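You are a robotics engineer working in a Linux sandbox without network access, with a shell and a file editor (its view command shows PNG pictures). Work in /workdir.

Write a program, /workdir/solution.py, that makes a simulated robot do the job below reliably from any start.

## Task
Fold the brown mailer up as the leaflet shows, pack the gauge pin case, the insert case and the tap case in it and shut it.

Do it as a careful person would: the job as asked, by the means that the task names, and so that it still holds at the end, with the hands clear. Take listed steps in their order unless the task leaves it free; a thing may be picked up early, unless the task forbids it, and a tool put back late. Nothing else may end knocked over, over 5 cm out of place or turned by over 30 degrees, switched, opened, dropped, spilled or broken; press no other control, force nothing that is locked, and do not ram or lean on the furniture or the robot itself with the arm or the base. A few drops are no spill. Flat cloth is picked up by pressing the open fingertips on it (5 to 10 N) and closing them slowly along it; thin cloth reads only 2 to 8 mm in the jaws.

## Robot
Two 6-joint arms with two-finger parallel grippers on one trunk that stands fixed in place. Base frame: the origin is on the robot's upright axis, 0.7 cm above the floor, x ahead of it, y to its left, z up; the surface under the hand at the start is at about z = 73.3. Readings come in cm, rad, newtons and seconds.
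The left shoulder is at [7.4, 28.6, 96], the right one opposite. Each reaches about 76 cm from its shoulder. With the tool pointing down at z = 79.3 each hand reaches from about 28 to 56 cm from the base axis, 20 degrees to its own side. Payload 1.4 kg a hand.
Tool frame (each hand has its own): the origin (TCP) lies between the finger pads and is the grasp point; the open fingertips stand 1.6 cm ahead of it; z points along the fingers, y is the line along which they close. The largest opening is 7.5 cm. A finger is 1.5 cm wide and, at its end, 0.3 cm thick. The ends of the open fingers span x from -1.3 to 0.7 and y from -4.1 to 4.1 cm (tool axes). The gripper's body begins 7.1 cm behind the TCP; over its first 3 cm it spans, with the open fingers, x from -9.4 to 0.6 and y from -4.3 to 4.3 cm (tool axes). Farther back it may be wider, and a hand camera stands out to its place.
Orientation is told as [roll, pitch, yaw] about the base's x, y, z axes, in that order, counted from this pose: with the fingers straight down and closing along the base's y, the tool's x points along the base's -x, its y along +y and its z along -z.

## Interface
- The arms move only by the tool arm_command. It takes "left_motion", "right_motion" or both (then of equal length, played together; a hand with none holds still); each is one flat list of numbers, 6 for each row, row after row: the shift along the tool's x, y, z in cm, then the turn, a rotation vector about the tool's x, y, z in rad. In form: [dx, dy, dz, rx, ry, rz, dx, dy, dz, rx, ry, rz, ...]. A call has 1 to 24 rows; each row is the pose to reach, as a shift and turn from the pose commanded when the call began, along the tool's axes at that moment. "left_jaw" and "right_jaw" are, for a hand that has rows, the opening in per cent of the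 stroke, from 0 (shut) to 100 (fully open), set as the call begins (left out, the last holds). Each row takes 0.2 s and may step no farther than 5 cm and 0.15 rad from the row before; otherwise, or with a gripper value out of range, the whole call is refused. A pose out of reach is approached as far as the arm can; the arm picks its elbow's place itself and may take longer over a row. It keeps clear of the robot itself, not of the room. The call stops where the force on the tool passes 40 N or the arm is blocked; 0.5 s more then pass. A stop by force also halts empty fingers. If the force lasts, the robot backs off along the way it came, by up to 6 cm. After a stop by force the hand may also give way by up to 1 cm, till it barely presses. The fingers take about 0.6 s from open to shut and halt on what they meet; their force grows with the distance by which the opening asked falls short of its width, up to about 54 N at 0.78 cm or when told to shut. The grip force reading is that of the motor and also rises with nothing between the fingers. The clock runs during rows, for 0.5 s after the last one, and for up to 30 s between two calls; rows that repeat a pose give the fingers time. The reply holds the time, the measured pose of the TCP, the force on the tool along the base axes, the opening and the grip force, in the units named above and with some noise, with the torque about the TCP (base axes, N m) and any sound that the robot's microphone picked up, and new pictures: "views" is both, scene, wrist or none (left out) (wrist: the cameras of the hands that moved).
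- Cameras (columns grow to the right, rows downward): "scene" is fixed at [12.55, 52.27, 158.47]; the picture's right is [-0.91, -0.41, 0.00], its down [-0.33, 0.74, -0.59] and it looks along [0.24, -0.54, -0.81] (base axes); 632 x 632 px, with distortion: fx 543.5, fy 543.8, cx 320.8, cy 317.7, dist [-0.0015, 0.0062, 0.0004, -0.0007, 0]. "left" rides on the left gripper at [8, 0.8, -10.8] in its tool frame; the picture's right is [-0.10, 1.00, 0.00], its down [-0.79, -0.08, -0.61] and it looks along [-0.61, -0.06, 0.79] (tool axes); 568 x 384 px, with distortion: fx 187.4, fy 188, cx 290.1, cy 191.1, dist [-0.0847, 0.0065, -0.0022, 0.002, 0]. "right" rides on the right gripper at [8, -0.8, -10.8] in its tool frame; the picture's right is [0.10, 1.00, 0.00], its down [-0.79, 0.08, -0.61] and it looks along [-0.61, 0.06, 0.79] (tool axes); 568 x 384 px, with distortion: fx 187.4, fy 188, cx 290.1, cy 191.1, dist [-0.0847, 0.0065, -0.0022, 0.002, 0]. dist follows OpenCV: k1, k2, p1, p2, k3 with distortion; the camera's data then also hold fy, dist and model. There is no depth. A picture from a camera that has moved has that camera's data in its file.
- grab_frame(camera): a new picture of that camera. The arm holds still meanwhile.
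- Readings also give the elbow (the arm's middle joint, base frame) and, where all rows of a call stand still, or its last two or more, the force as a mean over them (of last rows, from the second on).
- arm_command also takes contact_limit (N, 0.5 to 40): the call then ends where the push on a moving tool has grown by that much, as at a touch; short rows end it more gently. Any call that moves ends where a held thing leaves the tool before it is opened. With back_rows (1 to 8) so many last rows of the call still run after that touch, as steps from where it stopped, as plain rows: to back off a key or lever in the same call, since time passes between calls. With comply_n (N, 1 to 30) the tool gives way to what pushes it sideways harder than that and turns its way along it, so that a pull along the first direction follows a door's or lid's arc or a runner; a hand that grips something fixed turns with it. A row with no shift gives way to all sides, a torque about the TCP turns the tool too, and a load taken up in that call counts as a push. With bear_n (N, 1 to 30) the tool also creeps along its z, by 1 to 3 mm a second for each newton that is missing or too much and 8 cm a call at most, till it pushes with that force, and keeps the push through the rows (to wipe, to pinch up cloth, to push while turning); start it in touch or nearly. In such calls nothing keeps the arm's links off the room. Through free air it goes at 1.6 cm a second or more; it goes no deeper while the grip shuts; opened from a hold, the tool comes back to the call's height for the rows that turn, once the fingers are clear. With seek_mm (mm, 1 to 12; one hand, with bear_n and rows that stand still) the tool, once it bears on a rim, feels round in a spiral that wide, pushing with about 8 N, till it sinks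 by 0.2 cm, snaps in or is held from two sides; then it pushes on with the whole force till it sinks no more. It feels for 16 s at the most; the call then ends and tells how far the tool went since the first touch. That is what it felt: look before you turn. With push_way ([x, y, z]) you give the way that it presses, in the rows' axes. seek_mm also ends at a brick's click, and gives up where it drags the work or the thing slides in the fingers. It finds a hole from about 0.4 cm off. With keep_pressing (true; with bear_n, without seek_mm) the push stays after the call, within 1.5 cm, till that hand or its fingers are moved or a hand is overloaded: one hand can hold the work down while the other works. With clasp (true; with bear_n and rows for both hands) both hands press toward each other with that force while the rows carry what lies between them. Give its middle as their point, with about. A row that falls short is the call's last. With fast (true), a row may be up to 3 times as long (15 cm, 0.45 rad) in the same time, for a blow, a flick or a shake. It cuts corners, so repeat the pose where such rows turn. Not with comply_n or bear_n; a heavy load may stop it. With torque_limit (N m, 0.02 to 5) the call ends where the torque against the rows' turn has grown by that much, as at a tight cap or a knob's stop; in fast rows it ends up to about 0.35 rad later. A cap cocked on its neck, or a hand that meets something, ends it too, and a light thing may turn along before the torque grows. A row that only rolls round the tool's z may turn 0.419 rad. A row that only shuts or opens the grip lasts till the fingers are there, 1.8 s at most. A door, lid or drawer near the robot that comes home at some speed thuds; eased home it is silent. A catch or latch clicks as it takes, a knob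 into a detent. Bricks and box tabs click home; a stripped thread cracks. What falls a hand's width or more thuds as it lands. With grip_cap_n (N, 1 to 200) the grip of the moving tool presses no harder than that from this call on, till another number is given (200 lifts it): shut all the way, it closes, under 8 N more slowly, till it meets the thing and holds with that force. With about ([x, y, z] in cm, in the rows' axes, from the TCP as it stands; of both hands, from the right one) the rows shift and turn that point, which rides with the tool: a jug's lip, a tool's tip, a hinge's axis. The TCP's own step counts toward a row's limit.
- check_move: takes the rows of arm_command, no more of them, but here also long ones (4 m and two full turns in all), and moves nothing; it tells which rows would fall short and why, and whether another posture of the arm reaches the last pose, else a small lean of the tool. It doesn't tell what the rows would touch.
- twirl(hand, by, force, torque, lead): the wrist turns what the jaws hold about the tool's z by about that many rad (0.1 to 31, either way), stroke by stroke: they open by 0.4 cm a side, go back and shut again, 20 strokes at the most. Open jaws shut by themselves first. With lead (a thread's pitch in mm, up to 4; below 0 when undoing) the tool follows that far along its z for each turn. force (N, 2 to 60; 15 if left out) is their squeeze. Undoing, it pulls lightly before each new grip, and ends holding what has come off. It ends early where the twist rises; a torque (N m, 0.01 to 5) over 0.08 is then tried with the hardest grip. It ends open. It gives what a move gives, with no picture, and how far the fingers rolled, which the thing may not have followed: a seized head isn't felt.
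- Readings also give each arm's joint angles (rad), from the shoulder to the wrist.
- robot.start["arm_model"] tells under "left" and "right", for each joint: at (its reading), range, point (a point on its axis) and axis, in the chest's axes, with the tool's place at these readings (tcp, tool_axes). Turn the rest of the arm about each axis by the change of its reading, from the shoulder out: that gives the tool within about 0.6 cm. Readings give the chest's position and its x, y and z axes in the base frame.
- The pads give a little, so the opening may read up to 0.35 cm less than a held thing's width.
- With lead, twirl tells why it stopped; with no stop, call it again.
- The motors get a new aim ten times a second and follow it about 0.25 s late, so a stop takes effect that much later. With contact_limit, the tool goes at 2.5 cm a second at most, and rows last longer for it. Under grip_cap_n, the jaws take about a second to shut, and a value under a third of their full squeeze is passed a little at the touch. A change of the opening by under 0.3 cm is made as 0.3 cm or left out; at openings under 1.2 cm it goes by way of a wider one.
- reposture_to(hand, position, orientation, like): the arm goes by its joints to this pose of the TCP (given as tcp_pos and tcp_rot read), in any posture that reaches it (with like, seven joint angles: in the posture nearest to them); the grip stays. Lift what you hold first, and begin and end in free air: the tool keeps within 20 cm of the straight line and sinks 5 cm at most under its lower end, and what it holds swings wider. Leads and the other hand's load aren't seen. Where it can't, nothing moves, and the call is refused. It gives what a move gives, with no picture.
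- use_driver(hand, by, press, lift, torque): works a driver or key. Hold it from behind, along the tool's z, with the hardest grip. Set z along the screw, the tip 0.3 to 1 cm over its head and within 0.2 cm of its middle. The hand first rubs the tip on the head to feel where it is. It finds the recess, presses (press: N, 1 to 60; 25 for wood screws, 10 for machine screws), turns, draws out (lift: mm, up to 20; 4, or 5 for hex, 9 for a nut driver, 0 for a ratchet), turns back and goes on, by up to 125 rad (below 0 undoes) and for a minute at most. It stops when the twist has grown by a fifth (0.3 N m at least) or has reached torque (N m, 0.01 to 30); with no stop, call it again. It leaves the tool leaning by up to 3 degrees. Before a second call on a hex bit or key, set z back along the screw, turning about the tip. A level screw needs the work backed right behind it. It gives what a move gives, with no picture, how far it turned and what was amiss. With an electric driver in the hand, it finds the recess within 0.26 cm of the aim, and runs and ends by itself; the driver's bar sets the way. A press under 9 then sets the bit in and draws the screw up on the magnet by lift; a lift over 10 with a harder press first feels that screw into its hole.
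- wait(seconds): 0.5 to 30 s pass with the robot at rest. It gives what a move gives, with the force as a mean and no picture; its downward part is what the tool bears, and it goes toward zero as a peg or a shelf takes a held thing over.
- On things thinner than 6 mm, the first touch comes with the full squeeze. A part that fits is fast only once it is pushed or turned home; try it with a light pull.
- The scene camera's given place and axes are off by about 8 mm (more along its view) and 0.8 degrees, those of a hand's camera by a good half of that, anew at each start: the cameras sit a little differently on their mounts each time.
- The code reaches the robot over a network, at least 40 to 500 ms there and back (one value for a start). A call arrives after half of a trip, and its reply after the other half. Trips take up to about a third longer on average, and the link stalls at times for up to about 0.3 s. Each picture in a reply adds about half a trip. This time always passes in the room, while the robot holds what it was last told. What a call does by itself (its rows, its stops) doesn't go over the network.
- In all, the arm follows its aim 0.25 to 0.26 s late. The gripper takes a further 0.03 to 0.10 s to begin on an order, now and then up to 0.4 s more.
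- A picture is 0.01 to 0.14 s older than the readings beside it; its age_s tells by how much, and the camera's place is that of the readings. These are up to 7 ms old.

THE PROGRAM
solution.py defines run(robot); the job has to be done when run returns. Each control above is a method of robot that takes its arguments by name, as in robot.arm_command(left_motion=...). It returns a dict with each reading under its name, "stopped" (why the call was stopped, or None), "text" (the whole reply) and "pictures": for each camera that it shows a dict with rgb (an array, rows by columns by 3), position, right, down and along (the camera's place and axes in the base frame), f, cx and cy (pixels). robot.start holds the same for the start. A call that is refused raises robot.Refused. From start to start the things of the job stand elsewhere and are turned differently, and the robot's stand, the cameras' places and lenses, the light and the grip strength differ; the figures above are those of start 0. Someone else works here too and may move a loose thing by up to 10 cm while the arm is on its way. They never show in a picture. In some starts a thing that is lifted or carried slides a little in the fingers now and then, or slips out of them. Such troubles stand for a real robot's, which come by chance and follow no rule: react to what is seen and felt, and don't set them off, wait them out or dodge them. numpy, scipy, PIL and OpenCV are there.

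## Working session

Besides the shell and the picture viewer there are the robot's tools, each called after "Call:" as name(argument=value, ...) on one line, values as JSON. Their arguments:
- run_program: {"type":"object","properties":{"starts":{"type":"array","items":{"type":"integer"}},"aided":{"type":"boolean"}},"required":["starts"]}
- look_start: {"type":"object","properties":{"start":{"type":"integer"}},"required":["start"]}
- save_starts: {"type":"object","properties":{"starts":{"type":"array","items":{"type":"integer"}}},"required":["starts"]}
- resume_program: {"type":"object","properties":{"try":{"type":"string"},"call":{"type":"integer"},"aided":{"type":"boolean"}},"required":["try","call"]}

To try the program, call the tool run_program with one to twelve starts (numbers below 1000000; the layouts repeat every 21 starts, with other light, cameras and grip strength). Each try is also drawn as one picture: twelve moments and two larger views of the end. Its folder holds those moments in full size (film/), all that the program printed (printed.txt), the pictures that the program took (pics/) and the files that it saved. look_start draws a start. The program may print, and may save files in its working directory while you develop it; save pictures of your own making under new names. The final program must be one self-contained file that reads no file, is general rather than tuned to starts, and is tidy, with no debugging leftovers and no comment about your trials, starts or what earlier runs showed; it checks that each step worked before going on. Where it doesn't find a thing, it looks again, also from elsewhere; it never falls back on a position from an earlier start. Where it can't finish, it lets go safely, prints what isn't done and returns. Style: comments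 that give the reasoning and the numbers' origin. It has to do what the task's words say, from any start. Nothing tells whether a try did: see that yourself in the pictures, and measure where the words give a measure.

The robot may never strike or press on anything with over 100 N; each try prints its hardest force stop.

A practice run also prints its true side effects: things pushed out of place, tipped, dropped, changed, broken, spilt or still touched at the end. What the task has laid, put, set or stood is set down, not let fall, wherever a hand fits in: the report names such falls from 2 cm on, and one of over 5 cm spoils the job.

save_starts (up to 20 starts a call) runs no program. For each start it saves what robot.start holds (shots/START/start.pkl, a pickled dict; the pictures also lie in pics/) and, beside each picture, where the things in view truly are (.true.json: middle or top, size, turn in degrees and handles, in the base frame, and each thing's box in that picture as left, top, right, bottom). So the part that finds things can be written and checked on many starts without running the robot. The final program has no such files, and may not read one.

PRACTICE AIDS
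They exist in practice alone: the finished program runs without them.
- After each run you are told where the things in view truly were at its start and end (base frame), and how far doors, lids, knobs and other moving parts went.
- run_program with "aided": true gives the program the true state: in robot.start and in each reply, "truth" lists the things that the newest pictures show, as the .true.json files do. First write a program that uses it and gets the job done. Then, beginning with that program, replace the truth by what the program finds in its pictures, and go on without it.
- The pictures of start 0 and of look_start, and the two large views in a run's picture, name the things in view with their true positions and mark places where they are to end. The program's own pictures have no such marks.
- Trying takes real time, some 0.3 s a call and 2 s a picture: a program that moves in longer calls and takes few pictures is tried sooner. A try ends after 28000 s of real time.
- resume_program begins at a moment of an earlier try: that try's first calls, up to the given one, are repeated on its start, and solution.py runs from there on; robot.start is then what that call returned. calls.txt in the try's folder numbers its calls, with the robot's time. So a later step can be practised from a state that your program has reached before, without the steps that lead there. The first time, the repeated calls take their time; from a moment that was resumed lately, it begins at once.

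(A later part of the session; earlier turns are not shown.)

```bash
cd /workdir; cat src/d_survey.py src/e_plan.py
```

```text
# ------------------------------------------------------------------ finding things

PLAN = np.stack(np.meshgrid(np.arange(0, 96.0), np.arange(-70, 71.0), indexing="ij"), -1)


def from_above(tracker, views, paint, height=0.0):
    """A plan of the bench at 1 cm a cell: the mean over the views of paint(view), where they see it."""
    points = np.dstack([PLAN, np.full(PLAN.shape[:2], tracker.bench.z + height)])
    total, count = 0.0, 0.5
    for view in views:
        tracker.aim(view)
        uv = view.project(points)
        seen = sample(view.clear, uv / GRID) * (unit(points - view.p) @ view.R[:, 2] > 0.4)
        total, count = total + seen * sample(np.float32(paint(view)), uv), count + seen
    return np.float32(total / count)


def find_blank(tracker, views):
    """x, y and yaw of the flat blank: its outline is tried at every place and turn."""
    plan = from_above(tracker, views, lambda view: 2 * view.card * (view.light > 4.4) - 1)
    found = []
    for yaw in np.radians(np.arange(0, 360, 3)):
        shape = np.zeros((71, 71), np.float32)
        for panel in PANELS.values():
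            cv2.fillPoly(shape, [np.int32(np.round((panel.outline @ turn(yaw * UP).T)[:, 1::-1] + 35))], 1)
        match = cv2.filter2D(plan, -1, 2 * shape - cv2.dilate(shape, np.ones((7, 7))), borderType=cv2.BORDER_CONSTANT)
        found.append((match.max(), *PLAN.reshape(-1, 2)[match.argmax()], yaw))
    return max(found)[1:]


def find_bench_edge(tracker, views):
    """The near edge is the line along which all views get darker toward the robot.
    Lines on the floor show at a different place in each view."""
    y = np.arange(-40, 41.0)
    edge, slope = (grid.reshape(-1, 1) for grid in np.meshgrid(np.arange(12, 46, 0.5), np.arange(-0.3, 0.3, 0.015)))
    line = np.stack(np.broadcast_arrays(edge + slope * y, y, tracker.bench.z), -1)
    step = 0.0
    for view in views:
        tracker.aim(view)
        behind, before = view.project(line + [1, 0, 0]), view.project(line - [1, 0, 0])
        seen = sample(view.clear, before / GRID) * (sample(view.vote, behind / GRID) < -0.9)
        seen *= (sample(view.light, behind) > 4.6) & (unit(line - view.p) @ view.R[:, 2] > 0.4)
        step += (seen * np.clip(sample(view.light, behind) - sample(view.light, before) - 0.08, -0.2, 0.2)).sum(1)
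    tracker.bench.edge, tracker.bench.slope = edge[step.argmax(), 0], slope[step.argmax(), 0]


def mailer_mask(mailer, view):
    """1 where a view shows the mailer, with a margin of a few pixels."""
    hit = np.isfinite(card_depth(mailer, view.p, view.rays(view.pixels).reshape(-1, 3)))
    coarse = cv2.dilate(np.float32(hit).reshape(view.clear.shape), np.ones((3, 3)))
    return cv2.resize(coarse, view.light.shape[::-1])


def find_leaflet(cell, view):
    """The bench is smooth, so the leaflet is the largest patch of lines behind the blank."""
    lines = abs(cv2.GaussianBlur(view.light, (0, 0), 0.8) - cv2.GaussianBlur(view.light, (0, 0), 3)) > 0.025
    plan = from_above(cell.tracker, [view], lambda _: cv2.blur(np.float32(lines), (5, 5))) > 0.25
    spots = np.dstack([PLAN, np.full(PLAN.shape[:2], cell.bench.z)])
    plan &= cell.bench.holds(PLAN) & (cell.bench.inward(PLAN) > 30) & (cell.mailer.distance(spots).min(-1) > 2)
    count, labels = cv2.connectedComponents(np.uint8(plan))
    sizes = np.bincount(labels[plan], minlength=count)
    sheet = np.zeros(plan.shape, np.uint8)
    if sizes.max() > 110:   # more than a case covers
        cv2.fillConvexPoly(sheet, cv2.convexHull(np.argwhere(labels == sizes.argmax())[:, ::-1]), 1)
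    sheet = np.maximum.accumulate(sheet, 0)
    cell.free = cell.bench.holds(PLAN + [2, 0]) & (cv2.dilate(sheet, np.ones((3, 3))) == 0)
    rim = spots[(sheet > cv2.erode(sheet, np.ones((3, 3)))) & (PLAN.sum(-1) % 3 == 0) & (PLAN[..., 0] < 85)]
    cell.obstacles["leaflet"] = beads(rim + [3, 0, 0], rim + [8, 0, 24], 6, 3.0).reshape(-1, 4)


# Each case's size, and how much a pixel has its colour (about 1): green, orange and purple.
Kind = namedtuple("Kind", "size tint")
CASES = {"gauge pin case": Kind(vec(7.4, 4.4, 1.7), lambda view: -view.red / 0.32),
         "insert case": Kind(vec(9.8, 4.0, 1.6), lambda view: view.red / 0.3),
         "tap case": Kind(vec(10.4, 2.6, 1.6), lambda view: -view.yellow / 0.4)}
Case = namedtuple("Case", "p yaw")   # p is the middle of its underside


def case_beads(name, case):
    length, width, height = CASES[name].size
    local = np.vstack([beads((0.9 - length / 2, y, height / 2), (length / 2 - 0.9, y, height / 2), 6, 1.0)
                       for y in (0.9 - width / 2, width / 2 - 0.9)])
    return np.c_[case.p + local[:, :3] @ turn(case.yaw * UP).T, local[:, 3]]


def find_case(cell, views, name):
    """Fits a case's outline to where its colour shows most. False if it isn't seen well."""
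    (length, width, height), tint = CASES[name]
    paints = {}
    for view in views:
        cell.tracker.aim(view)
        # Card is a little red too, so over the mailer only what is redder than that counts.
        paint = tint(view) - (name == "insert case") * mailer_mask(cell.mailer, view)
        paints[view] = np.float32(np.clip(paint, 0, 1) * (view.light > 3.2))
    plan = from_above(cell.tracker, views, lambda view: cv2.blur(paints[view] ** 2, (5, 5)), height / 2)
    near = PLAN.reshape(-1, 2)[cv2.GaussianBlur(plan * cell.free, (0, 0), 2.5).argmax()]
    in_box = (abs((vec(*near, 0) - cell.mailer.p) @ cell.mailer.R)[:2] < (HALF_WIDTH, HALF_DEPTH)).all()
    level = cell.bench.z + 2 * HALF_CARD * in_box
    ticks = [(vec(t * length, s * width / 2, 0), vec(0, s, 0)) for t in np.linspace(-0.42, 0.42, 9) for s in (-1, 1)]
    ticks += [(vec(s * length / 2, t * width, 0), vec(s, 0, 0)) for t in np.linspace(-0.3, 0.3, 5) for s in (-1, 1)]
    rng = np.random.default_rng(0)
    tries = vec(*near, 0) + rng.uniform(-1, 1, (2500, 3)) * [4, 4, np.pi / 2]
    for gap in (1.0, 0.6, 0.4, 0.25):
        point, outward = (np.array(part) @ turn(tries[:, 2:] * UP).transpose(0, 2, 1) for part in zip(*ticks))
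        point += tries[:, None] * [1, 1, 0] + level * UP
        score, weight = 0.0, 8.0
        for view in views:
            # The outline runs along the foot of the sides that face the camera, else along their top.
            facing = dot(outward, view.p - point)[..., None] > 0
            edge = point + height * UP * ~facing
            inner, outer = view.project(edge + 0.2 * (facing * UP - outward)), view.project(edge + gap * outward)
            seen = sample(view.clear, inner / GRID) * sample(view.clear, outer / GRID)
            score += (seen * (sample(paints[view], inner) - sample(paints[view], outer))).sum(-1)
            weight += seen.sum(-1)
        order = np.argsort(-score)[:12]
        best, match = tries[order], (score / weight)[order[0]]
        tries = np.r_[best, np.repeat(best, 30, 0) + rng.normal(0, gap / 3, (360, 3)) * [1, 1, 0.2]]
    cell.match = match
    if match > 0.2:
        cell.cases[name] = Case(vec(*best[0, :2], level), best[0, 2])
        cell.obstacles[name] = case_beads(name, cell.cases[name])
    return match > 0.2


def survey(cell):
    """Finds the flat blank, and uses it as a chart to measure the errors of arms and cameras."""
    tracker = cell.tracker
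    for side in sorted(SIDE, key=lambda side: -SIDE[side] * cell.pose(side).p[1]):
        cell.travel(side, Pose(*chain(side, PARKED)[:2]), STROKE)
    rounds = [cell.views()]
    tracker.grey = {view.name: view.grey for view in rounds[0]}
    for z, x, tip in (((0, -0.3, -1), (0, 1, 0), (38, 12, 12)), ((0.7, -0.4, -1), (0, 1, 0), (34, 12, 14)),
                      ((0.3, -0.8, -1), (-1, 0, 0), (40, 11, 12)), ((0.3, -0.2, -1), (-1, 0.6, 0), (44, 12, 9))):
        for side, s in SIDE.items():
            flip = vec(1, s, 1)
            cell.travel(side, Pose(tip * flip + cell.bench.z * UP, axes(z * flip, x * flip)))
        rounds.append(cell.views(*SIDE))
    for k, side in enumerate(SIDE):
        mounts = [tracker.find_fingertips(views[k], cell.arms[side].opening) for views in rounds]
        mounts = [mount for mount in mounts if mount is not None]
        if mounts:
            tracker.reset(tracker.AT[side + "_mount"][:3], np.median(mounts, 0), 0.06)
    every = sum(rounds, [])
    tracker.reset(tracker.AT["place"], find_blank(tracker, every), [2, 2, 0.1])
    for views in rounds:
        for view in views[:2]:
            tracker.moved_to(view.name, view.q)
        tracker.fit(views, WIDE)
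    find_bench_edge(tracker, every)
    find_leaflet(cell, rounds[0][2])
    for name in CASES:
        find_case(cell, every, name)


WIDE = (2.5, 1.5, 1.0, 0.6, 0.4, 0.25, 0.25)


def look(cell, *cameras, shift=0.4, creases=None):
    """Brings the mailer's state up to date. It may have slid by `shift`, and each of `creases`
    may lie anywhere in its (low, high). Where it isn't there, it is sought farther afield."""
    tracker, creases = cell.tracker, creases or {}
    steady = ~np.any([~EVERY_PANEL] + [CARRIED[name] for name in creases], 0)
    views = cell.views(*cameras)
    before, results = (tracker.x, tracker.P), []
    for reach, swing in ((shift, 0.1 * shift), (13, 0.8)):
        tracker.x, tracker.P = before[0].copy(), before[1].copy()
        if reach >= 1:
            tracker.search_place(views, reach, swing, steady)
        tracker.reset(tracker.AT["place"], tracker.part("place"), min(reach, 2) * vec(1, 1, 0.08))
        for name, (low, high) in creases.items():
            tracker.scan_crease(views, [name] + [name.replace("wall top", "inner wall")] * ("top" in name), low, high)
        results.append((tracker.fit(views, WIDE[1 + (reach < 1):]), tracker.x, tracker.P))
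        if results[-1][0] > 0.6:
            break
        views += [cell.views(name)[0] for name in tracker.given if name not in [view.name for view in views]]
    cell.match, tracker.x, tracker.P = max(results, key=lambda result: result[0])
    tracker.refresh()
    return views


# ------------------------------------------------------------------ planning

# A stroke of work is a list of keys: a hand's pose and opening, and the mailer's shape by then.
# A way to do it names the hand, and makes the keys for a given mailer.
Key = namedtuple("Key", "pose opening mailer")
Way = namedtuple("Way", "side make")

# The mailer is worked on with its front wall toward the robot, give or take 60 degrees.
PLACES = np.array(list(itertools.product(np.arange(30, 53, 2.0), np.arange(-20, 21, 4.0),
                                         np.radians(np.arange(-150, -29, 7.5)))))
BLANK_MIDDLE = vec(0, 4.5, 0)   # centre of the least circle round the flat blank


def ways(make, sides=SIDE, **choices):
    return [Way(side, partial(make, **dict(zip(choices, values))))
            for values in itertools.product(*choices.values()) for side in sides]


def stacked(keys):
    return np.array([key.pose.p for key in keys]), np.array([key.pose.R for key in keys])


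def ease(cell, side, p, R):
    """How freely an arm passes through poses (..., K): its least room at the joints' limits
    (0.1 rad counts 1) and at the chest (1 is 2 cm). A low fingertip must be over the bench."""
    q, room = joints_for(side, p, R)
    over_bench = np.where(p[..., 2] < cell.bench.z + 0.6, cell.bench.inward(p) - 4, 9)
    result = np.minimum(10 * room, over_bench).min(-1) - 9.0 * (abs(np.diff(q[..., 5])) > 2).any(-1)
    result, some = np.array(result), result > 0
    result[some] = np.minimum(result[some], chest_gap(arm_beads(side, q[some], 0)).min(-1) - 1)
    return result


def swept(side, keys):
    """The arm's beads at each key."""
    return np.array([arm_beads(side, q, key.opening) for q, key in zip(joints_for(side, *stacked(keys))[0], keys)])


def margin(cell, side, keys, first=FINGER_BEADS):
    """A stroke's least room to spare, from the bead `first` on. 1 is just enough, 3 plenty."""
    result = min(ease(cell, side, *stacked(keys)), 3)
    if result > 0:
        for spheres, key in zip(swept(side, keys), keys):
            result = min(result, 0.5 + 2 * cell.work_gap(spheres[first:], key.mailer),
                         gap_between(spheres, cell.obstacles["leaflet"]) - 1)
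    return result


def ranked(cell, options, mailer):
    """(margin, way) for the ways that will do, the best first."""
    rated = [(margin(cell, way.side, way.make(mailer)), way) for way in options]
    return sorted((pair for pair in rated if pair[0] >= 1), key=lambda pair: -pair[0])


def carried_to(mailer, places, points):
    """Where points that ride with the mailer come to lie for each of its places."""
    spin = turn((places[:, 2:] - mailer.place[2]) * UP)
    return (points - mailer.p * [1, 1, 0]) @ spin.transpose(0, 2, 1) + places[:, None] * [1, 1, 0], spin


def outline_beads(mailer, places):
    points = carried_to(mailer, places, mailer.spread(EDGE_POINT[::6], EDGE_PANEL[::6]))[0]
    return np.concatenate([points, 0.5 + 0 * points[..., :1]], -1)


def standing_room(cell, mailer, places):
    """How well the mailer stays on the bench and off the leaflet at each place; 1 is enough."""
    room = cell.bench.inward(carried_to(mailer, places, mailer.point([BLANK_MIDDLE / 2]))[0][:, 0]) - 7.5
    return np.minimum(room, [gap_between(spheres, cell.obstacles["leaflet"][::6]) - 1
                             for spheres in outline_beads(mailer, places)])


def arrange(cell, *strokes):
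    """Moves the mailer, if need be, to where each stroke has a way that will do.
    Returns those of the first stroke, the best first."""
    for attempt in range(12):
        mailer = cell.mailer
        here = [ranked(cell, options, mailer) for options in strokes]
        if all(here):
            return [way for _, way in here[0]]
        room = np.minimum(standing_room(cell, mailer, PLACES) + 1, 3)
        for options in strokes:
            some, best = room > 1, 0
            for way in options:
                p, R = stacked(way.make(mailer))
                p, spin = carried_to(mailer, PLACES[some], p)
                best = np.maximum(best, ease(cell, way.side, p, spin[:, None] @ R))
            room[some] = np.minimum(room[some], best)
        cost = norm((PLACES - mailer.place)[:, :2]) / 12 + abs(wrap(PLACES[:, 2] - mailer.place[2])) - 1.5 * room
        goal = next((PLACES[k] for k in np.argsort(cost + 99 * (room < 1.2))[:60]
                     if all(ranked(cell, options, mailer.put(PLACES[k])) for options in strokes)), None)
        if goal is not None:
            shift_mailer(cell, goal)
        elif len(strokes) > 1:
            strokes = strokes[:-1]
        else:
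            break
    raise Trouble("the mailer cannot be brought within reach")


def watching(cell, side, target, away):
    """A pose `away` from the target on the arm's own side, from which its camera sees the target."""
    tip = vec(np.clip(target[0] - 4, 32, 44), target[1] + SIDE[side] * away, cell.bench.z + 24)
    return Pose(tip, axes(unit(target - tip) - 0.5 * UP, SHOULDER * [1, SIDE[side], 0] - tip * [1, 1, 0]))


def stand_by(cell, side, keys=(), target=None):
    """Takes an idle hand out of the way of the other hand's keys, to where it can watch."""
    target = cell.mailer.p if target is None else target
    others = np.vstack([cell.beads(OTHER[side]), *(swept(OTHER[side], keys) if keys else ())])
    for away in (17, 23, 29, 36, 44):
        pose = watching(cell, side, target, away)
        q, room = joints_for(side, pose.p, pose.R)
        spheres = arm_beads(side, q, STROKE)
        if room > 0.1 and min([gap_between(spheres, others) - ARM_GAP - 1, cell.work_gap(spheres, cell.mailer)]
                              + [cell.work_gap(spheres, key.mailer) for key in keys]) > 3:
            if apart(pose, cell.pose(side))[0] > 2:
                cell.travel(side, pose, STROKE)
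            return


def approach(cell, way):
    """Brings a hand to its first key, and corrects it by what the cameras see from there.
    Returns the keys for the mailer as it now lies."""
    keys = way.make(cell.mailer)
    cell.travel(way.side, keys[0].pose, keys[0].opening)
    look(cell)
    fresh = way.make(cell.mailer)
    if apart(fresh[0].pose, keys[0].pose)[0] > 1.5:
        raise Trouble("the mailer is not where it was")
    cell.move({way.side: [fresh[0].pose]})
    cell.settle(way.side)
    return fresh


def follow(cell, side, keys, speed=4.0, **options):
    if not cell.move({side: [key.pose for key in keys]}, speed, **options):
        raise Trouble(f"the {side} hand was stopped")


def withdraw(cell, side, far=3.0, opening=None):
    """Takes the load off a hand and draws it back along its fingers."""
    goal = cell.arms[side].goal
    if opening is not None:
        cell.move({side: [shifted(goal, 0)]}, 8)
        cell.grip(side, opening)
    cell.move({side: [shifted(goal, 0), shifted(goal, -far * goal.R[:, 2])]}, 8)


# ------------------------------------------------------------------ moving the mailer

DRAG_PRESS = 8.0        # clearly more than the joints' friction
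BENCH_FRICTION = 0.5
DRAG_SPOTS = [vec(x, y, HALF_CARD) for x, y in ((-19, 0), (19, 0), (-12.5, 0), (12.5, 0), (0, 0), (-6, -8), (6, -8),
                                                (-6, 8), (6, 8), (-6, 17), (6, 17), (0, 24))]


def upright(side, tip, push=(0, 0, 0)):
    """The hand pointing down with its camera toward its shoulder; far out it leans to reach."""
    out = (tip - SHOULDER * [1, SIDE[side], 1]) * [1, 1, 0]
    lean = np.clip((norm(out) - 36) * 1.5, 0, 50)
    return Pose(tip, axes(sind(lean) * unit(out) - cosd(lean) * UP, -out), vec(*push))


def drag_keys(side, mailer, places, spot):
    tips = carried_to(mailer, places, mailer.point([spot]))[0][:, 0]
    pushes = DRAG_PRESS * (BENCH_FRICTION * unit(np.gradient(tips, axis=0)) - UP)
    poses = [upright(side, tips[0] + 2 * UP), upright(side, tips[0]), upright(side, tips[0], -DRAG_PRESS * UP)]
    poses += [upright(side, tip, push) for tip, push in zip(tips, pushes)]
    poses += [upright(side, tips[-1], -DRAG_PRESS * UP), upright(side, tips[-1]), upright(side, tips[-1] + 3 * UP)]
    return [Key(pose, 0, mailer.put(place)) for pose, place in zip(poses, [places[0]] * 3 + [*places] + [places[-1]] * 3)]


def plan_drag(cell, goal):
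    """The longest drag toward a place that two fingertips can make: its places, and both hands' keys."""
    mailer = cell.mailer
    start, end = mailer.point(BLANK_MIDDLE), mailer.put(goal).point(BLANK_MIDDLE)
    swing = wrap(goal[2] - mailer.place[2])
    spots = [spot for spot in DRAG_SPOTS if mailer.distance(mailer.point(spot)).min() < 0.1]
    least = min(standing_room(cell, mailer, mailer.place[None])[0] - 0.3, 0.5)
    detours = sorted(itertools.product((-8, -4, 0, 4, 8), (-12, -6, 0, 6, 12), [0]), key=norm)
    for limit, detour in itertools.product((1.3, 0.9, 0.5, 0.0), detours):
        shares = np.linspace(0, 1, 6)[:, None]
        yaws = mailer.place[2] + np.clip(swing, -limit, limit) * shares
        places = start + (end + detour - start) * shares - turn(yaws * UP) @ BLANK_MIDDLE
        places[:, 2:] = yaws
        if standing_room(cell, mailer, places).min() < least or norm((places[-1] - places[0]) * [1, 1, 15]) < 0.5:
            continue
        strokes = {side: [drag_keys(side, mailer, places, spot) for spot in spots] for side in SIDE}
        strokes = [[(keys, swept(side, keys)) for keys in strokes[side] if margin(cell, side, keys, TIP_BEADS) > 1]
                   for side in SIDE]
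        pairs = [(norm(left[1].pose.p - right[1].pose.p), left, right)
                 for (left, own), (right, other) in itertools.product(*strokes)
                 if min(map(gap_between, own, other)) > ARM_GAP + 2]
        span, left, right = max(pairs, key=lambda pair: pair[0], default=(0, 0, 0))
        if span > 17:   # wide enough to turn the blank with little force
            return places, {"left": left, "right": right}
    raise Trouble("the blank cannot be dragged from where it lies")


def shift_mailer(cell, goal):
    """Moves the mailer toward a place, as far as one stroke takes it."""
    places, strokes = plan_drag(cell, goal)
    print('  drag',cell.mailer.place*[1,1,57.3],places[-1]*[1,1,57.3],'goal',goal*[1,1,57.3])
    for side in sorted(SIDE, key=lambda side: -gap_between(swept(side, strokes[side])[0], cell.beads(OTHER[side]))):
        cell.travel(side, strokes[side][0].pose, 0)
    look(cell)
    if norm((cell.mailer.place - places[0]) * [1, 1, 0]) + 20 * abs(wrap(cell.mailer.place - places[0])[2]) < 1.5:
        cell.move({side: [key.pose for key in keys] for side, keys in strokes.items()}, 7)
        cell.tracker.reset(cell.tracker.AT["place"], places[-1], [2, 2, 0.15])
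        look(cell, shift=4)
        tell(cell,f'dragged {cell.match:.2f}')
```

```bash
cd /workdir; cat src/f_walls.py; cat dev/harness.py dev/dry.py dev/mk.py dev/x5.py dev/out.sh dev/pics.py dev/env.py dev/common.py
```

```text
# ------------------------------------------------------------------ the front and back walls

# Let go after a fold, a crease keeps about 0.64 of what lay beyond its first 16 degrees.
ELASTIC, KEPT = 16.0, 0.64
WALL_MOMENT = 0.45   # N cm for each degree that a long wall is held off its rest


def rest_after(angle):
    return KEPT * max(angle - ELASTIC, 0)


def expect_rest(cell, folded):
    cell.tracker.assume({name: max(rest_after(angle), cell.mailer.angles[name])
                         for name, angle in folded.angles.items() if angle > cell.mailer.angles[name] + 5}, 8)


def pry_keys(mailer, name, along, camera, lean, top):
    """Raises a flat panel's free edge. One open finger presses the card down inside the crease,
    the other squeezes against the cut edge, and the hand rolls over the first."""
    outward = PANELS[name].outward
    beside = np.cross(outward, UP)
    creases = [name] + [name.replace("inner wall", "wall top")] * ("inner" in name)
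    crease = np.mean([PANELS[each].crease for each in creases])
    length = {"front wall": 5.8, "back wall": 5.5}.get(name, 6.03)
    start = sum(mailer.angles[each] for each in creases)
    inside = min(STROKE - length * cosd(start) - 0.4, 1.6)

    def key(roll, press, opening=None, lift=0.0, outer=-2.0):
        angle = start if opening else max(roll + np.degrees(np.arcsin(inside * sind(roll) / length)), start)
        opening = opening or inside * cosd(roll) + length * cosd(angle - roll)
        half = opening / 2 * (cosd(roll) * outward + sind(roll) * UP)
        tip = (crease - inside) * outward + along * beside + (HALF_CARD + lift + 0.25 * sind(max(roll, 0))) * UP
        fingers = cosd(lean) * (sind(roll) * outward - cosd(roll) * UP) - sind(lean) * camera * beside
        twist = np.cross(half, UP) * (press - 2 * outer)
        return Key(mailer.pose(tip + half + 0.55 * sind(lean) * UP, fingers, camera * beside, -press * UP, twist),
                   opening, mailer.bent(dict.fromkeys(creases, angle / len(creases))))

    # At -2.3 degrees one fingertip is on the card and the other on the bench, bearing 4 of the 22 N
    # that keep the inner one from sliding under the squeeze.
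    return [key(-2.3, 0, STROKE, 2.0, 0), key(-2.3, 0, STROKE, 0, 0), key(-2.3, 22, STROKE, 0, 4), key(-2.3, 22, outer=4),
            *(key(roll, np.interp(roll, (10, 45), (22, 14))) for roll in np.linspace(3, top, 5))]


def pry(cell, way):
    side = way.side
    keys = approach(cell, way); hand(cell,side,'hover')
    follow(cell, side, keys[1:3]); hand(cell,side,'press')
    follow(cell, side, keys[3:4] * 4, jaws={side: 0}, grip_cap_n=15); hand(cell,side,'squeeze')
    follow(cell, side, keys[4:6], 5); hand(cell,side,'half')
    if cell.arms[side].opening > 4.5:
        follow(cell, side, keys[6:], 5); hand(cell,side,'top')
    snap(cell,'top',side)
    withdraw(cell, side, 3, STROKE)
    expect_rest(cell, keys[-1].mailer)


def wall_keys(mailer, name, end, slant, start, top, yielding=0):
    """Folds a long wall over by a pinch on its faces, pressing down so that the bench takes the
    moment. The lid leaves only an ear to hold the back wall by; that may yield a little."""
    s = PANELS[name].outward[1]
    held = name if s < 0 else ("left" if end < 0 else "right") + " back ear"
    fingers = vec(-np.sign(end) * cosd(slant), -s * sind(slant), 0)
    camera = vec(np.sign(end) * sind(slant), -s * cosd(slant), 0)
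    tip = vec(end, s * (HALF_DEPTH + 3.3), 0)

    def key(angle, opening, back=0.0, press=0.0):
        shape = mailer.bent({held: -yielding * max(angle - 90, 0) / 57, name: angle})
        pose = shape.pose(tip - back * fingers, fingers, camera, panel=held)
        moment = WALL_MOMENT * (angle - rest_after(angle)) * (press > 0)
        # The bench answers the push at the point of the floor where it balances the crease's moment.
        answer = shape.point((np.clip(end, -9, 9), s * (HALF_DEPTH - moment / max(press, 1)), 0))
        return Key(pose._replace(push=-press * UP, twist=np.cross(answer - pose.p, -press * UP)), opening,
                   shape if press else mailer)

    return [key(start, 2.6, 4.0), key(start, 2.6), *(key(angle, 0.3, press=6.0) for angle in np.linspace(start, top, 7))]


def fold_wall(cell, way):
    side = way.side
    keys = approach(cell, way); hand(cell,side,'hover')
    follow(cell, side, keys[1:2]); hand(cell,side,'in'); snap(cell,'in',side)
    cell.grip(side, 0, grip_cap_n=200); hand(cell,side,'pinch')
    follow(cell, side, keys[2:6], 6); hand(cell,side,'half'); snap(cell,'half')
    follow(cell, side, keys[6:], 6); hand(cell,side,'top'); snap(cell,'top','scene',side)
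    upright_key = way.make(cell.mailer, top=88)[-1]
    cell.move({side: [shifted(key.pose, 0) for key in (keys[-2], keys[-3], upright_key)]}, 7)
    withdraw(cell, side, 4, 2.6)
    expect_rest(cell, keys[-1].mailer)


def raise_wall(cell, name):
    back = name == "back wall"
    for attempt in range(4):
        angle = cell.mailer.angles[name]
        if angle > 82:
            return
        start = max(angle, 44 if back else 55)
        if back:
            folds = ways(partial(wall_keys, name=name, start=start, top=147), end=(-13, 13), slant=(48, 40), yielding=(15, 30))
            pries = [Way(side, partial(pry_keys, name=name, along=11.4 * end, camera=end, lean=lean, top=66))
                     for lean in (0, 15) for end in (-1, 1) for side in SIDE]
        else:
            folds = ways(partial(wall_keys, name=name, start=start, top=147), end=(-6, 6), slant=(90, 75, 60, 45))
            pries = ways(partial(pry_keys, name=name, top=42), lean=(0, 15, 28), along=(-6.5, 6.5), camera=(-1, 1))
        if angle < (30 if back else 15):
            way = arrange(cell, pries, folds)[0]; print('  pry',way.side,way.make.keywords)
            stand_by(cell, OTHER[way.side], way.make(cell.mailer))
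            pry(cell, way)
            look(cell, shift=2, creases={name: (0, 60)})
        else:
            way = arrange(cell, folds)[0]; print('  fold',way.side,way.make.keywords)
            stand_by(cell, OTHER[way.side], way.make(cell.mailer))
            fold_wall(cell, way)
            cell.tracker.assume({f"{side} {name[:-5]} ear": -5 for side in SIDE}, 10)
            look(cell, shift=2, creases={name: (angle - 5, 105)})
        tell(cell,f'{cell.match:.2f}'); mark(cell,name)
    raise Trouble(f"the {name} does not stand")

import pickle,builtins,base64,traceback,zlib,time
np.set_printoptions(precision=2,suppress=True,linewidth=200)
OUT=open('out.txt','w')
def print(*a): builtins.print(*a,file=OUT,flush=True)
def short(n): return ''.join(w[0] for w in n.split()).upper() if n!='lid' else 'LID'
class Spy:
    def __init__(s,r): s.r=r; s.start=r.start; s.Refused=r.Refused; s.log=[dict(r.start)]; s.n=globals().get('CALL',0); s.cell=None; s.marks={}; s.T={}; s.eat(r.start)
    def eat(s,d):
        for t in d.get('truth') or []: s.T[t['name'].replace('brown mailer ','')]=dict(t,n=s.n)
    def __getattr__(s,name):
        def f(**k):
            d=getattr(s.r,name)(**k); s.n+=1; s.eat(d); e=dict(d); e['n']=s.n
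            if name=='grab_frame': e={**{a:b for a,b in s.cell.reply.items() if a!='pictures'},**e}; e['x']=s.cell.tracker.x.copy(); e['P']=s.cell.tracker.P.astype(float)
            e['pictures']={n:{**p,'rgb':cv2.imencode('.jpg',p['rgb'][...,::-1],[1,96,cv2.IMWRITE_JPEG_SAMPLING_FACTOR,cv2.IMWRITE_JPEG_SAMPLING_FACTOR_444])[1]} for n,p in (d.get('pictures') or {}).items()}
            s.log.append(e)
            odd=[l for l in d['text'].split('\n') if l and not l.startswith(('left_','right_','left j','right j','time','chest','stop','gripper_'))]
            if name=='arm_command' and (odd or d['stopped']): print('  !!',s.n,d['stopped'],*[o[:200] for o in odd])
            return d
        return f
import sys,types
sys.modules['solmod']=types.ModuleType('solmod'); Case.__module__='solmod'; sys.modules['solmod'].Case=Case
def mark(c,name):
    r,rep=c.robot,c.reply; r.marks[r.n]=zlib.compress(pickle.dumps(dict(arms={h:{k:(tuple(v) if isinstance(v,Pose) else v) for k,v in a.__dict__.items()} for h,a in c.arms.items()},
        tr={k:v for k,v in c.tracker.__dict__.items() if k not in('mailer','bench')},bench=c.bench.__dict__,cell={k:v for k,v in c.__dict__.items() if k not in('robot','reply','arms','tracker','bench')})))
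    print('== MARK',r.n,name,'t',rep['time_s'],'cpu',round(time.process_time()))
def restore(c,blob):
    S=pickle.loads(zlib.decompress(blob))
    for h,a in S['arms'].items(): c.arms[h].__dict__.update({k:(Pose(*v) if isinstance(v,tuple) else v) for k,v in a.items()})
    c.tracker.__dict__.update(S['tr']); c.bench.__dict__.update(S['bench']); c.__dict__.update(S['cell']); c.tracker.refresh()
def tell(c,tag=''):
    T=c.robot.T; m=T.get('brown mailer',{}); M=c.mailer
    print('  >>',c.robot.n,tag,M.p.round(1),round(np.degrees(M.place[2])),'|',*m.get('centre',[]),m.get('yaw'),m.get('tilt'),' '.join(f"{short(n)}={M.angles[n]:.0f}/{T.get(n,{}).get('now',np.nan):.0f}"+('?' if T.get(n,{}).get('n',-9)<c.robot.n-3 else '') for n in CREASES if abs(T.get(n,{}).get('now',0))>=3 or abs(M.angles[n])>=3))
def hand(c,h,tag=''):
    M=c.mailer; p=c.pose(h); g=c.arms[h].goal
    print('   ',c.robot.n,h[0],tag,'at',((p.p-M.p)@M.R).round(1),'err',((p.p-g.p)@M.R).round(1),np.degrees(turn_of(p.R@g.R.T)@M.R).round(0),'F',(c.arms[h].force@M.R).round(0),'T',(np.array(c.reply[h+'_torque'])@M.R*100).round(0),'w',c.arms[h].opening)
def snap(c,tag='',*cams):
    c.views(*(cams or ['scene'])); tell(c,tag)
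def run(robot):
    global CELL
    spy=Spy(robot); CELL=c=spy.cell=Cell(spy)
    if 'STATE' in globals(): restore(c,base64.b64decode(STATE)); c.take(robot.start)
    try: main(c); mark(c,'end')
    except Exception: print(traceback.format_exc()[-900:])
    finally: pickle.dump(spy.log,open('log.pkl','wb')); pickle.dump(spy.marks,open('marks.pkl','wb'))
_fit=Tracker.fit
def _spyfit(t,views,*a,**k):
    r=_fit(t,views,*a,**k)
    for v in views:
        if hasattr(v,'entry'): e=visible_edges(t.mailer,v); v.entry['edges']=(e.uv.astype(np.float32),e.silhouette)
    return r
Tracker.fit=_spyfit
_views=Cell.views
def _spyviews(c,*a):
    V=_views(c,*a)
    for v,e in zip(V,c.robot.log[-len(V):]): v.entry=e
    return V
Cell.views=_spyviews
# kinematic dry run of solution.py with pictures rendered from the model: dry.py start
import runpy,sys,os,pickle,numpy as np
from common import load
d,T=load(int(sys.argv[1])); os.chdir('/workdir/tmp'); g={'__name__':'sol'}; exec(compile(open('/workdir/solution.py').read(),'solution.py','exec'),g); globals().update({k:v for k,v in g.items() if k!='print'})
class Dry:
    Refused=RuntimeError
    def __init__(s):
        s.start=s.d=d; m=T['brown mailer']; s.m=Mailer(vec(*m['centre']),turn(np.radians(m['yaw'])*UP)); s.c=Cell(s)
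        if 'STATE' in g:
            restore(s.c,base64.b64decode(STATE)); s.m=s.c.mailer
        s.P={h:a.told for h,a in s.c.arms.items()}; s.start=s.arm_command()
    def arm_command(s,**k):
        e=s.d=dict(s.d,stopped=None,text=''); e['time_s']+=.5+.2*max([0]+[len(k.get(h+'_motion',[]))//6 for h in SIDE])
        if k: e['pictures']={}
        for h in SIDE:
            p,R=s.P[h][:2]
            if h+'_motion' in k:
                m=np.array(k[h+'_motion'][-6:]); Q=R@turn(m[3:]); p,R=p-TIP*R[:,2]+R@m[:3]+TIP*Q[:,2],Q; s.P[h]=Pose(p,R)
            q=joints_for(h,p,R)[0]; q=np.clip(np.delete(e[h+'_joint angles'],2),q-LAG,q+LAG); p,R=chain(h,q)[:2]
            e[h+'_joint angles']=np.insert(q,2,0); e[h+'_tcp_pos']=p-TIP*R[:,2]; e[h+'_tcp_rot']=Rotation.from_matrix(R@FINGERS_DOWN).as_euler('xyz')
            if h+'_jaw' in k: e[h+'_gripper_width']=max(.26,k[h+'_jaw']*.075)
        return e
    def wait(s,**k): return s.d
    def grab_frame(s,camera):
        if hasattr(g['CELL'],'free'): s.m=g['CELL'].mailer; s.c.tracker=g['CELL'].tracker
        v=View(camera,d['pictures'][camera]); v.q=np.delete(s.d.get(camera+'_joint angles',np.zeros(7)),2); s.c.tracker.aim(v)
        uv=np.stack(np.meshgrid(np.arange(.5,v.light.shape[1],2),np.arange(.5,v.light.shape[0],2)),-1)
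        hit=np.isfinite(card_depth(s.m,v.p,v.rays(uv).reshape(-1,3))).reshape(uv.shape[:2]); im=cv2.resize(np.uint8(np.where(hit[...,None],[180,155,120],[165,165,165])),None,fx=2,fy=2)
        if camera in SIDE:
            a=chain(camera,v.q+s.c.tracker.offset(camera))
            for sg in (1,-1): cv2.fillConvexPoly(im,cv2.convexHull(np.int32(16*v.project(a.p+((vec((0.55,0.03,0),(0.55,0.2,0),(0.6,0.65,-2.4),(-2.8,0,-2.4),(-0.7,0,-0.15))+[0,s.d[camera+'_gripper_width']/2,0])*[1,sg,1])@a.R.T))),(30,30,30),cv2.LINE_AA,4)
        return dict(pictures={camera:{**d['pictures'][camera],'rgb':im}},text='',stopped=None)
def real(t):
    v=t.view('scene',d['pictures']['scene'],np.vstack([arm_beads(h,np.delete(d[h+'_joint angles'],2),7.5)+[0,0,0,2] for h in SIDE])); return v
def rw(t,h):
    k=t.posture[h]; t.posture[h]=np.delete(d[h+'_joint angles'],2); v=t.view(h,d['pictures'][h],np.vstack([arm_beads(h,np.delete(d[h+'_joint angles'],2),7.5) for h in SIDE])); t.posture[h]=k; return v
_e,_l=g['find_bench_edge'],g['find_leaflet']
g['find_bench_edge']=lambda t,V:_e(t,[real(t)]+[rw(t,h) for h in SIDE]); g['find_leaflet']=lambda c,v:_l(c,real(c.tracker))
def fc(c,V,n):
    if n not in c.cases: c.cases[n]=Case(vec(*T[n]['centre'][:2],c.bench.z),np.radians(T[n]['yaw'])) if n in T else Case(vec(45,45 if 'ins' in n else -45,c.bench.z),0)
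    c.obstacles[n]=case_beads(n,c.cases[n]); return True
g['find_case']=fc
run(Dry())
# usage: mk.py exp.py [run call]  -> solution.py = src + harness + exp (+ state of that mark)
import sys,glob,pickle,base64
s=''.join(open(f).read() for f in sorted(glob.glob('../src/[a-y]_*.py')))+open('harness.py').read()
if len(sys.argv)>2:
    r=sys.argv[2].split('_'); d=glob.glob(f'../runs/{int(r[0]):03d}_start'+(r[1] if r[1:] else '*'))[0]
    s+=f"CALL={sys.argv[3]}\nSTATE={base64.b64encode(pickle.load(open(d+'/marks.pkl','rb'))[int(sys.argv[3])])}\n"
open('../solution.py','w').write(s+open(sys.argv[1]).read())
def main(c):
    survey(c); tell(c,'survey'); print(c.bench.__dict__,'leaflet',c.obstacles['leaflet'][:,0].min(initial=99)-3)
    for n,k in c.cases.items(): t=c.robot.T.get(n,{}); print('  ',n,k.p,round(np.degrees(k.yaw)%180),t.get('centre'),t.get('yaw',0)%180)
    mark(c,'surveyed')
    raise_wall(c,'back wall'); raise_wall(c,'front wall')
cd /workdir; n=$(ls runs | tail -1 | cut -c1-3); for d in runs/${n}_*; do echo $d; tail -${1:-70} $d/out.txt; done; date
# usage: pics.py run[_start] cols scale n n n ...  (call numbers; suffix o = overlay of the state believed after that look)
exec(open('env.py').read())
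r=sys.argv[1].split('_'); d=glob.glob(f'../runs/{int(r[0]):03d}_start'+(r[1] if r[1:] else '*'))[0]; L=pickle.load(open(d+'/log.pkl','rb')); ims=[]; k=float(sys.argv[3])
for a in sys.argv[4:]:
    e=[e for e in L if e.get('n')==int(a)][0]
    for n,p in e['pictures'].items():
        im=cv2.imdecode(p['rgb'],1)[...,::-1]; im=(255*(im/255)**.8).astype('uint8')
        for u,s in zip(*e.get('edges',((),()))): cv2.circle(im,tuple(np.round(u).astype(int)),0 if n=='scene' else 1,(255,0,0) if s else (0,0,255),-1)
        if n=='scene':
            v=View(n,{**p,'rgb':im}); x=e['x'][Tracker.AT['place']]; u=v.project(vec(x[0],x[1],79)); h=v.f[0]/norm(v.p-vec(x[0],x[1],79))*21; z=192/h
            im=cv2.warpAffine(im,np.array([[z,0,284-z*u[0]],[0,z,192-z*u[1]]]),(568,384),flags=cv2.INTER_CUBIC)
        im=cv2.resize(im,None,fx=k,fy=k,interpolation=cv2.INTER_AREA); cv2.putText(im,a+n[0],(3,14),0,.5,(255,255,0)); ims.append(im)
sheet(ims,int(sys.argv[2]))
import pickle,glob,sys,time,os
from PIL import Image
for f in sorted(glob.glob('/workdir/src/[a-y]_*.py')): exec(compile(open(f).read(),f,'exec'))
np.set_printoptions(precision=2,suppress=True,linewidth=200)
def rq(d,h): return np.delete(d[h+'_joint angles'],2)
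def rpose(d,h):
    R=Rotation.from_euler('xyz',d[h+'_tcp_rot']).as_matrix()@np.diag([-1.,1,-1]); return Pose(d[h+'_tcp_pos']+TIP*R[:,2],R)
def mkviews(t,d):
    for h in SIDE: t.moved_to(h,rq(d,h))
    sp=np.vstack([arm_beads(h,rq(d,h)+t.offset(h),d[h+'_gripper_width']) for h in SIDE])
    return [t.view(n,p,sp) for n,p in d.get('pictures',{}).items()]
def overlay(m,v,mask=True):
    im=(255*(v.rgb/255)**.8).astype('uint8')
    if mask: im[::GRID,::GRID][v.clear<.5]=(0,160,255)
    e=visible_edges(m,v)
    for u,s in zip(e.uv,e.silhouette): cv2.circle(im,tuple(np.round(u).astype(int)),1,(255,0,0) if s else (0,0,255),-1)
    return im
def sheet(ims,cols,f='/workdir/tmp/a.png'):
    w=max(i.shape[1] for i in ims); rows=[ims[k:k+cols] for k in range(0,len(ims),cols)]
    W=Image.new('RGB',(w*cols,sum(max(i.shape[0] for i in r) for r in rows))); y=0
    for r in rows:
        for k,i in enumerate(r): W.paste(Image.fromarray(i),(k*w,y))
        y+=max(i.shape[0] for i in r)
    W.save(f)
import json, pickle, numpy as np, cv2
from PIL import Image
np.set_printoptions(precision=2,suppress=True,linewidth=200)
def load(i):
    d=pickle.load(open(f'/workdir/shots/{i}/start.pkl','rb'))
    T={}
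    for c in ['scene','left','right']:
        for t in json.load(open(f'/workdir/shots/{i}/pics/000_{c}.true.json'))['things']:
            T[t['name']]=t
    return d,T
def project(cam,P):
    P=np.asarray(P,float)
    R=np.array([cam['right'],cam['down'],cam['along']],float)
    q=(P-np.asarray(cam['position']))@R.T
    x=q[...,0]/q[...,2]; y=q[...,1]/q[...,2]
    k1,k2,p1,p2,k3=cam['dist']; r2=x*x+y*y
    s=1+k1*r2+k2*r2*r2+k3*r2**3
    xd=x*s+2*p1*x*y+p2*(r2+2*x*x); yd=y*s+p1*(r2+2*y*y)+2*p2*x*y
    return np.stack([cam['f']*xd+cam['cx'],cam['fy']*yd+cam['cy']],-1)
def Rz(a):
    return np.array([[np.cos(a),-np.sin(a),0],[np.sin(a),np.cos(a),0],[0,0,1]])
```

View /workdir/start0/pics/000_scene.png

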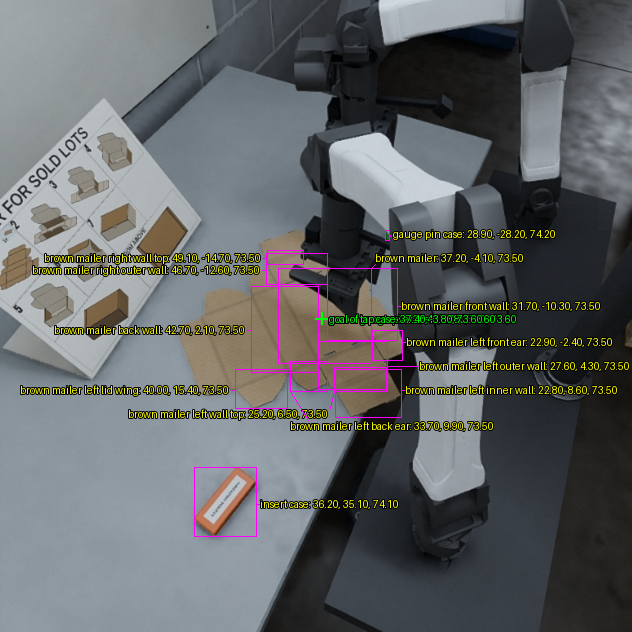

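```bash
cd /workdir/dev; python mk.py x5.py; for s in 3 4; do time python dry.py $s; grep -v ' at \[' ../tmp/out.txt; done
```

```text
  >> 21 survey [41.9  0.7 74.4] -110 | None None 
{'z': np.float64(74.2905417352624), 'edge': np.float64(30.5), 'slope': np.float64(0.04500000000000032), 'depth': 65.0} leaflet 74.0
   gauge pin case [ 44.8  -24.6   74.29] 54 None 0
   insert case [55.7  45.8  74.29] 141 None 0
   tap case [ 61.   -29.6   74.29] 25 None 0
== MARK 21 surveyed t 35.5 cpu 3
  pry right {'name': 'back wall', 'along': 11.4, 'camera': 1, 'lean': 0, 'top': 66}
  >> 31 top [41.9  0.7 74.5] -110 | None None 
  >> 37 0.97 [41.9  0.8 74.5] -110 | None None BW=42/nan?
== MARK 37 back wall t 51.99999999999999 cpu 10
Traceback (most recent call last):
  File "solution.py", line 1472, in run
    try: main(c); mark(c,'end')
         ~~~~^^^
  File "solution.py", line 1492, in main
    raise_wall(c,'back wall'); raise_wall(c,'front wall')
    ~~~~~~~~~~^^^^^^^^^^^^^^^
  File "solution.py", line 1423, in raise_wall
    way = arrange(cell, folds)[0]; print('  fold',way.side,way.make.keywords)
          ~~~~~~~^^^^^^^^^^^^^
  File "solution.py", line 1196, in arrange
    raise Trouble("the mailer cannot be brought within reach")
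sol.Trouble: the mailer cannot be brought within reach

  >> 21 survey [27.6 -5.7 74.5] -96 | None None 
{'z': np.float64(74.35881792238133), 'edge': np.float64(17.0), 'slope': np.float64(0.06000000000000033), 'depth': 65.0} leaflet 59.0
   gauge pin case [ 47.8  -45.3   74.36] 22 None 0
   insert case [49.3  24.4  74.36] 44 None 0
   tap case [ 29.8  -37.5   74.36] 58 None 0
== MARK 21 surveyed t 35.5 cpu 3
  drag [ 27.63  -5.72 -96.05] [ 40.    4.  -52.5] goal [ 40.    4.  -52.5]
  >> 31 dragged 0.97 [40.   4.  74.5] -52 | None None 
  pry left {'name': 'back wall', 'along': -11.4, 'camera': -1, 'lean': 0, 'top': 66}
  >> 41 top [40.1  4.  74.6] -52 | None None 
  >> 47 0.96 [40.1  4.  74.6] -52 | None None BW=42/nan?
== MARK 47 back wall t 65.6 cpu 10
Traceback (most recent call last):
  File "solution.py", line 1472, in run
    try: main(c); mark(c,'end')
         ~~~~^^^
  File "solution.py", line 1492, in main
    raise_wall(c,'back wall'); raise_wall(c,'front wall')
    ~~~~~~~~~~^^^^^^^^^^^^^^^
  File "solution.py", line 1423, in raise_wall
    way = arrange(cell, folds)[0]; print('  fold',way.side,way.make.keywords)
          ~~~~~~~^^^^^^^^^^^^^
  File "solution.py", line 1196, in arrange
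    raise Trouble("the mailer cannot be brought within reach")
sol.Trouble: the mailer cannot be brought within reach

real	0m12.382s
user	0m13.245s
sys	0m0.180s

real	0m12.681s
user	0m13.714s
sys	0m0.133s
```

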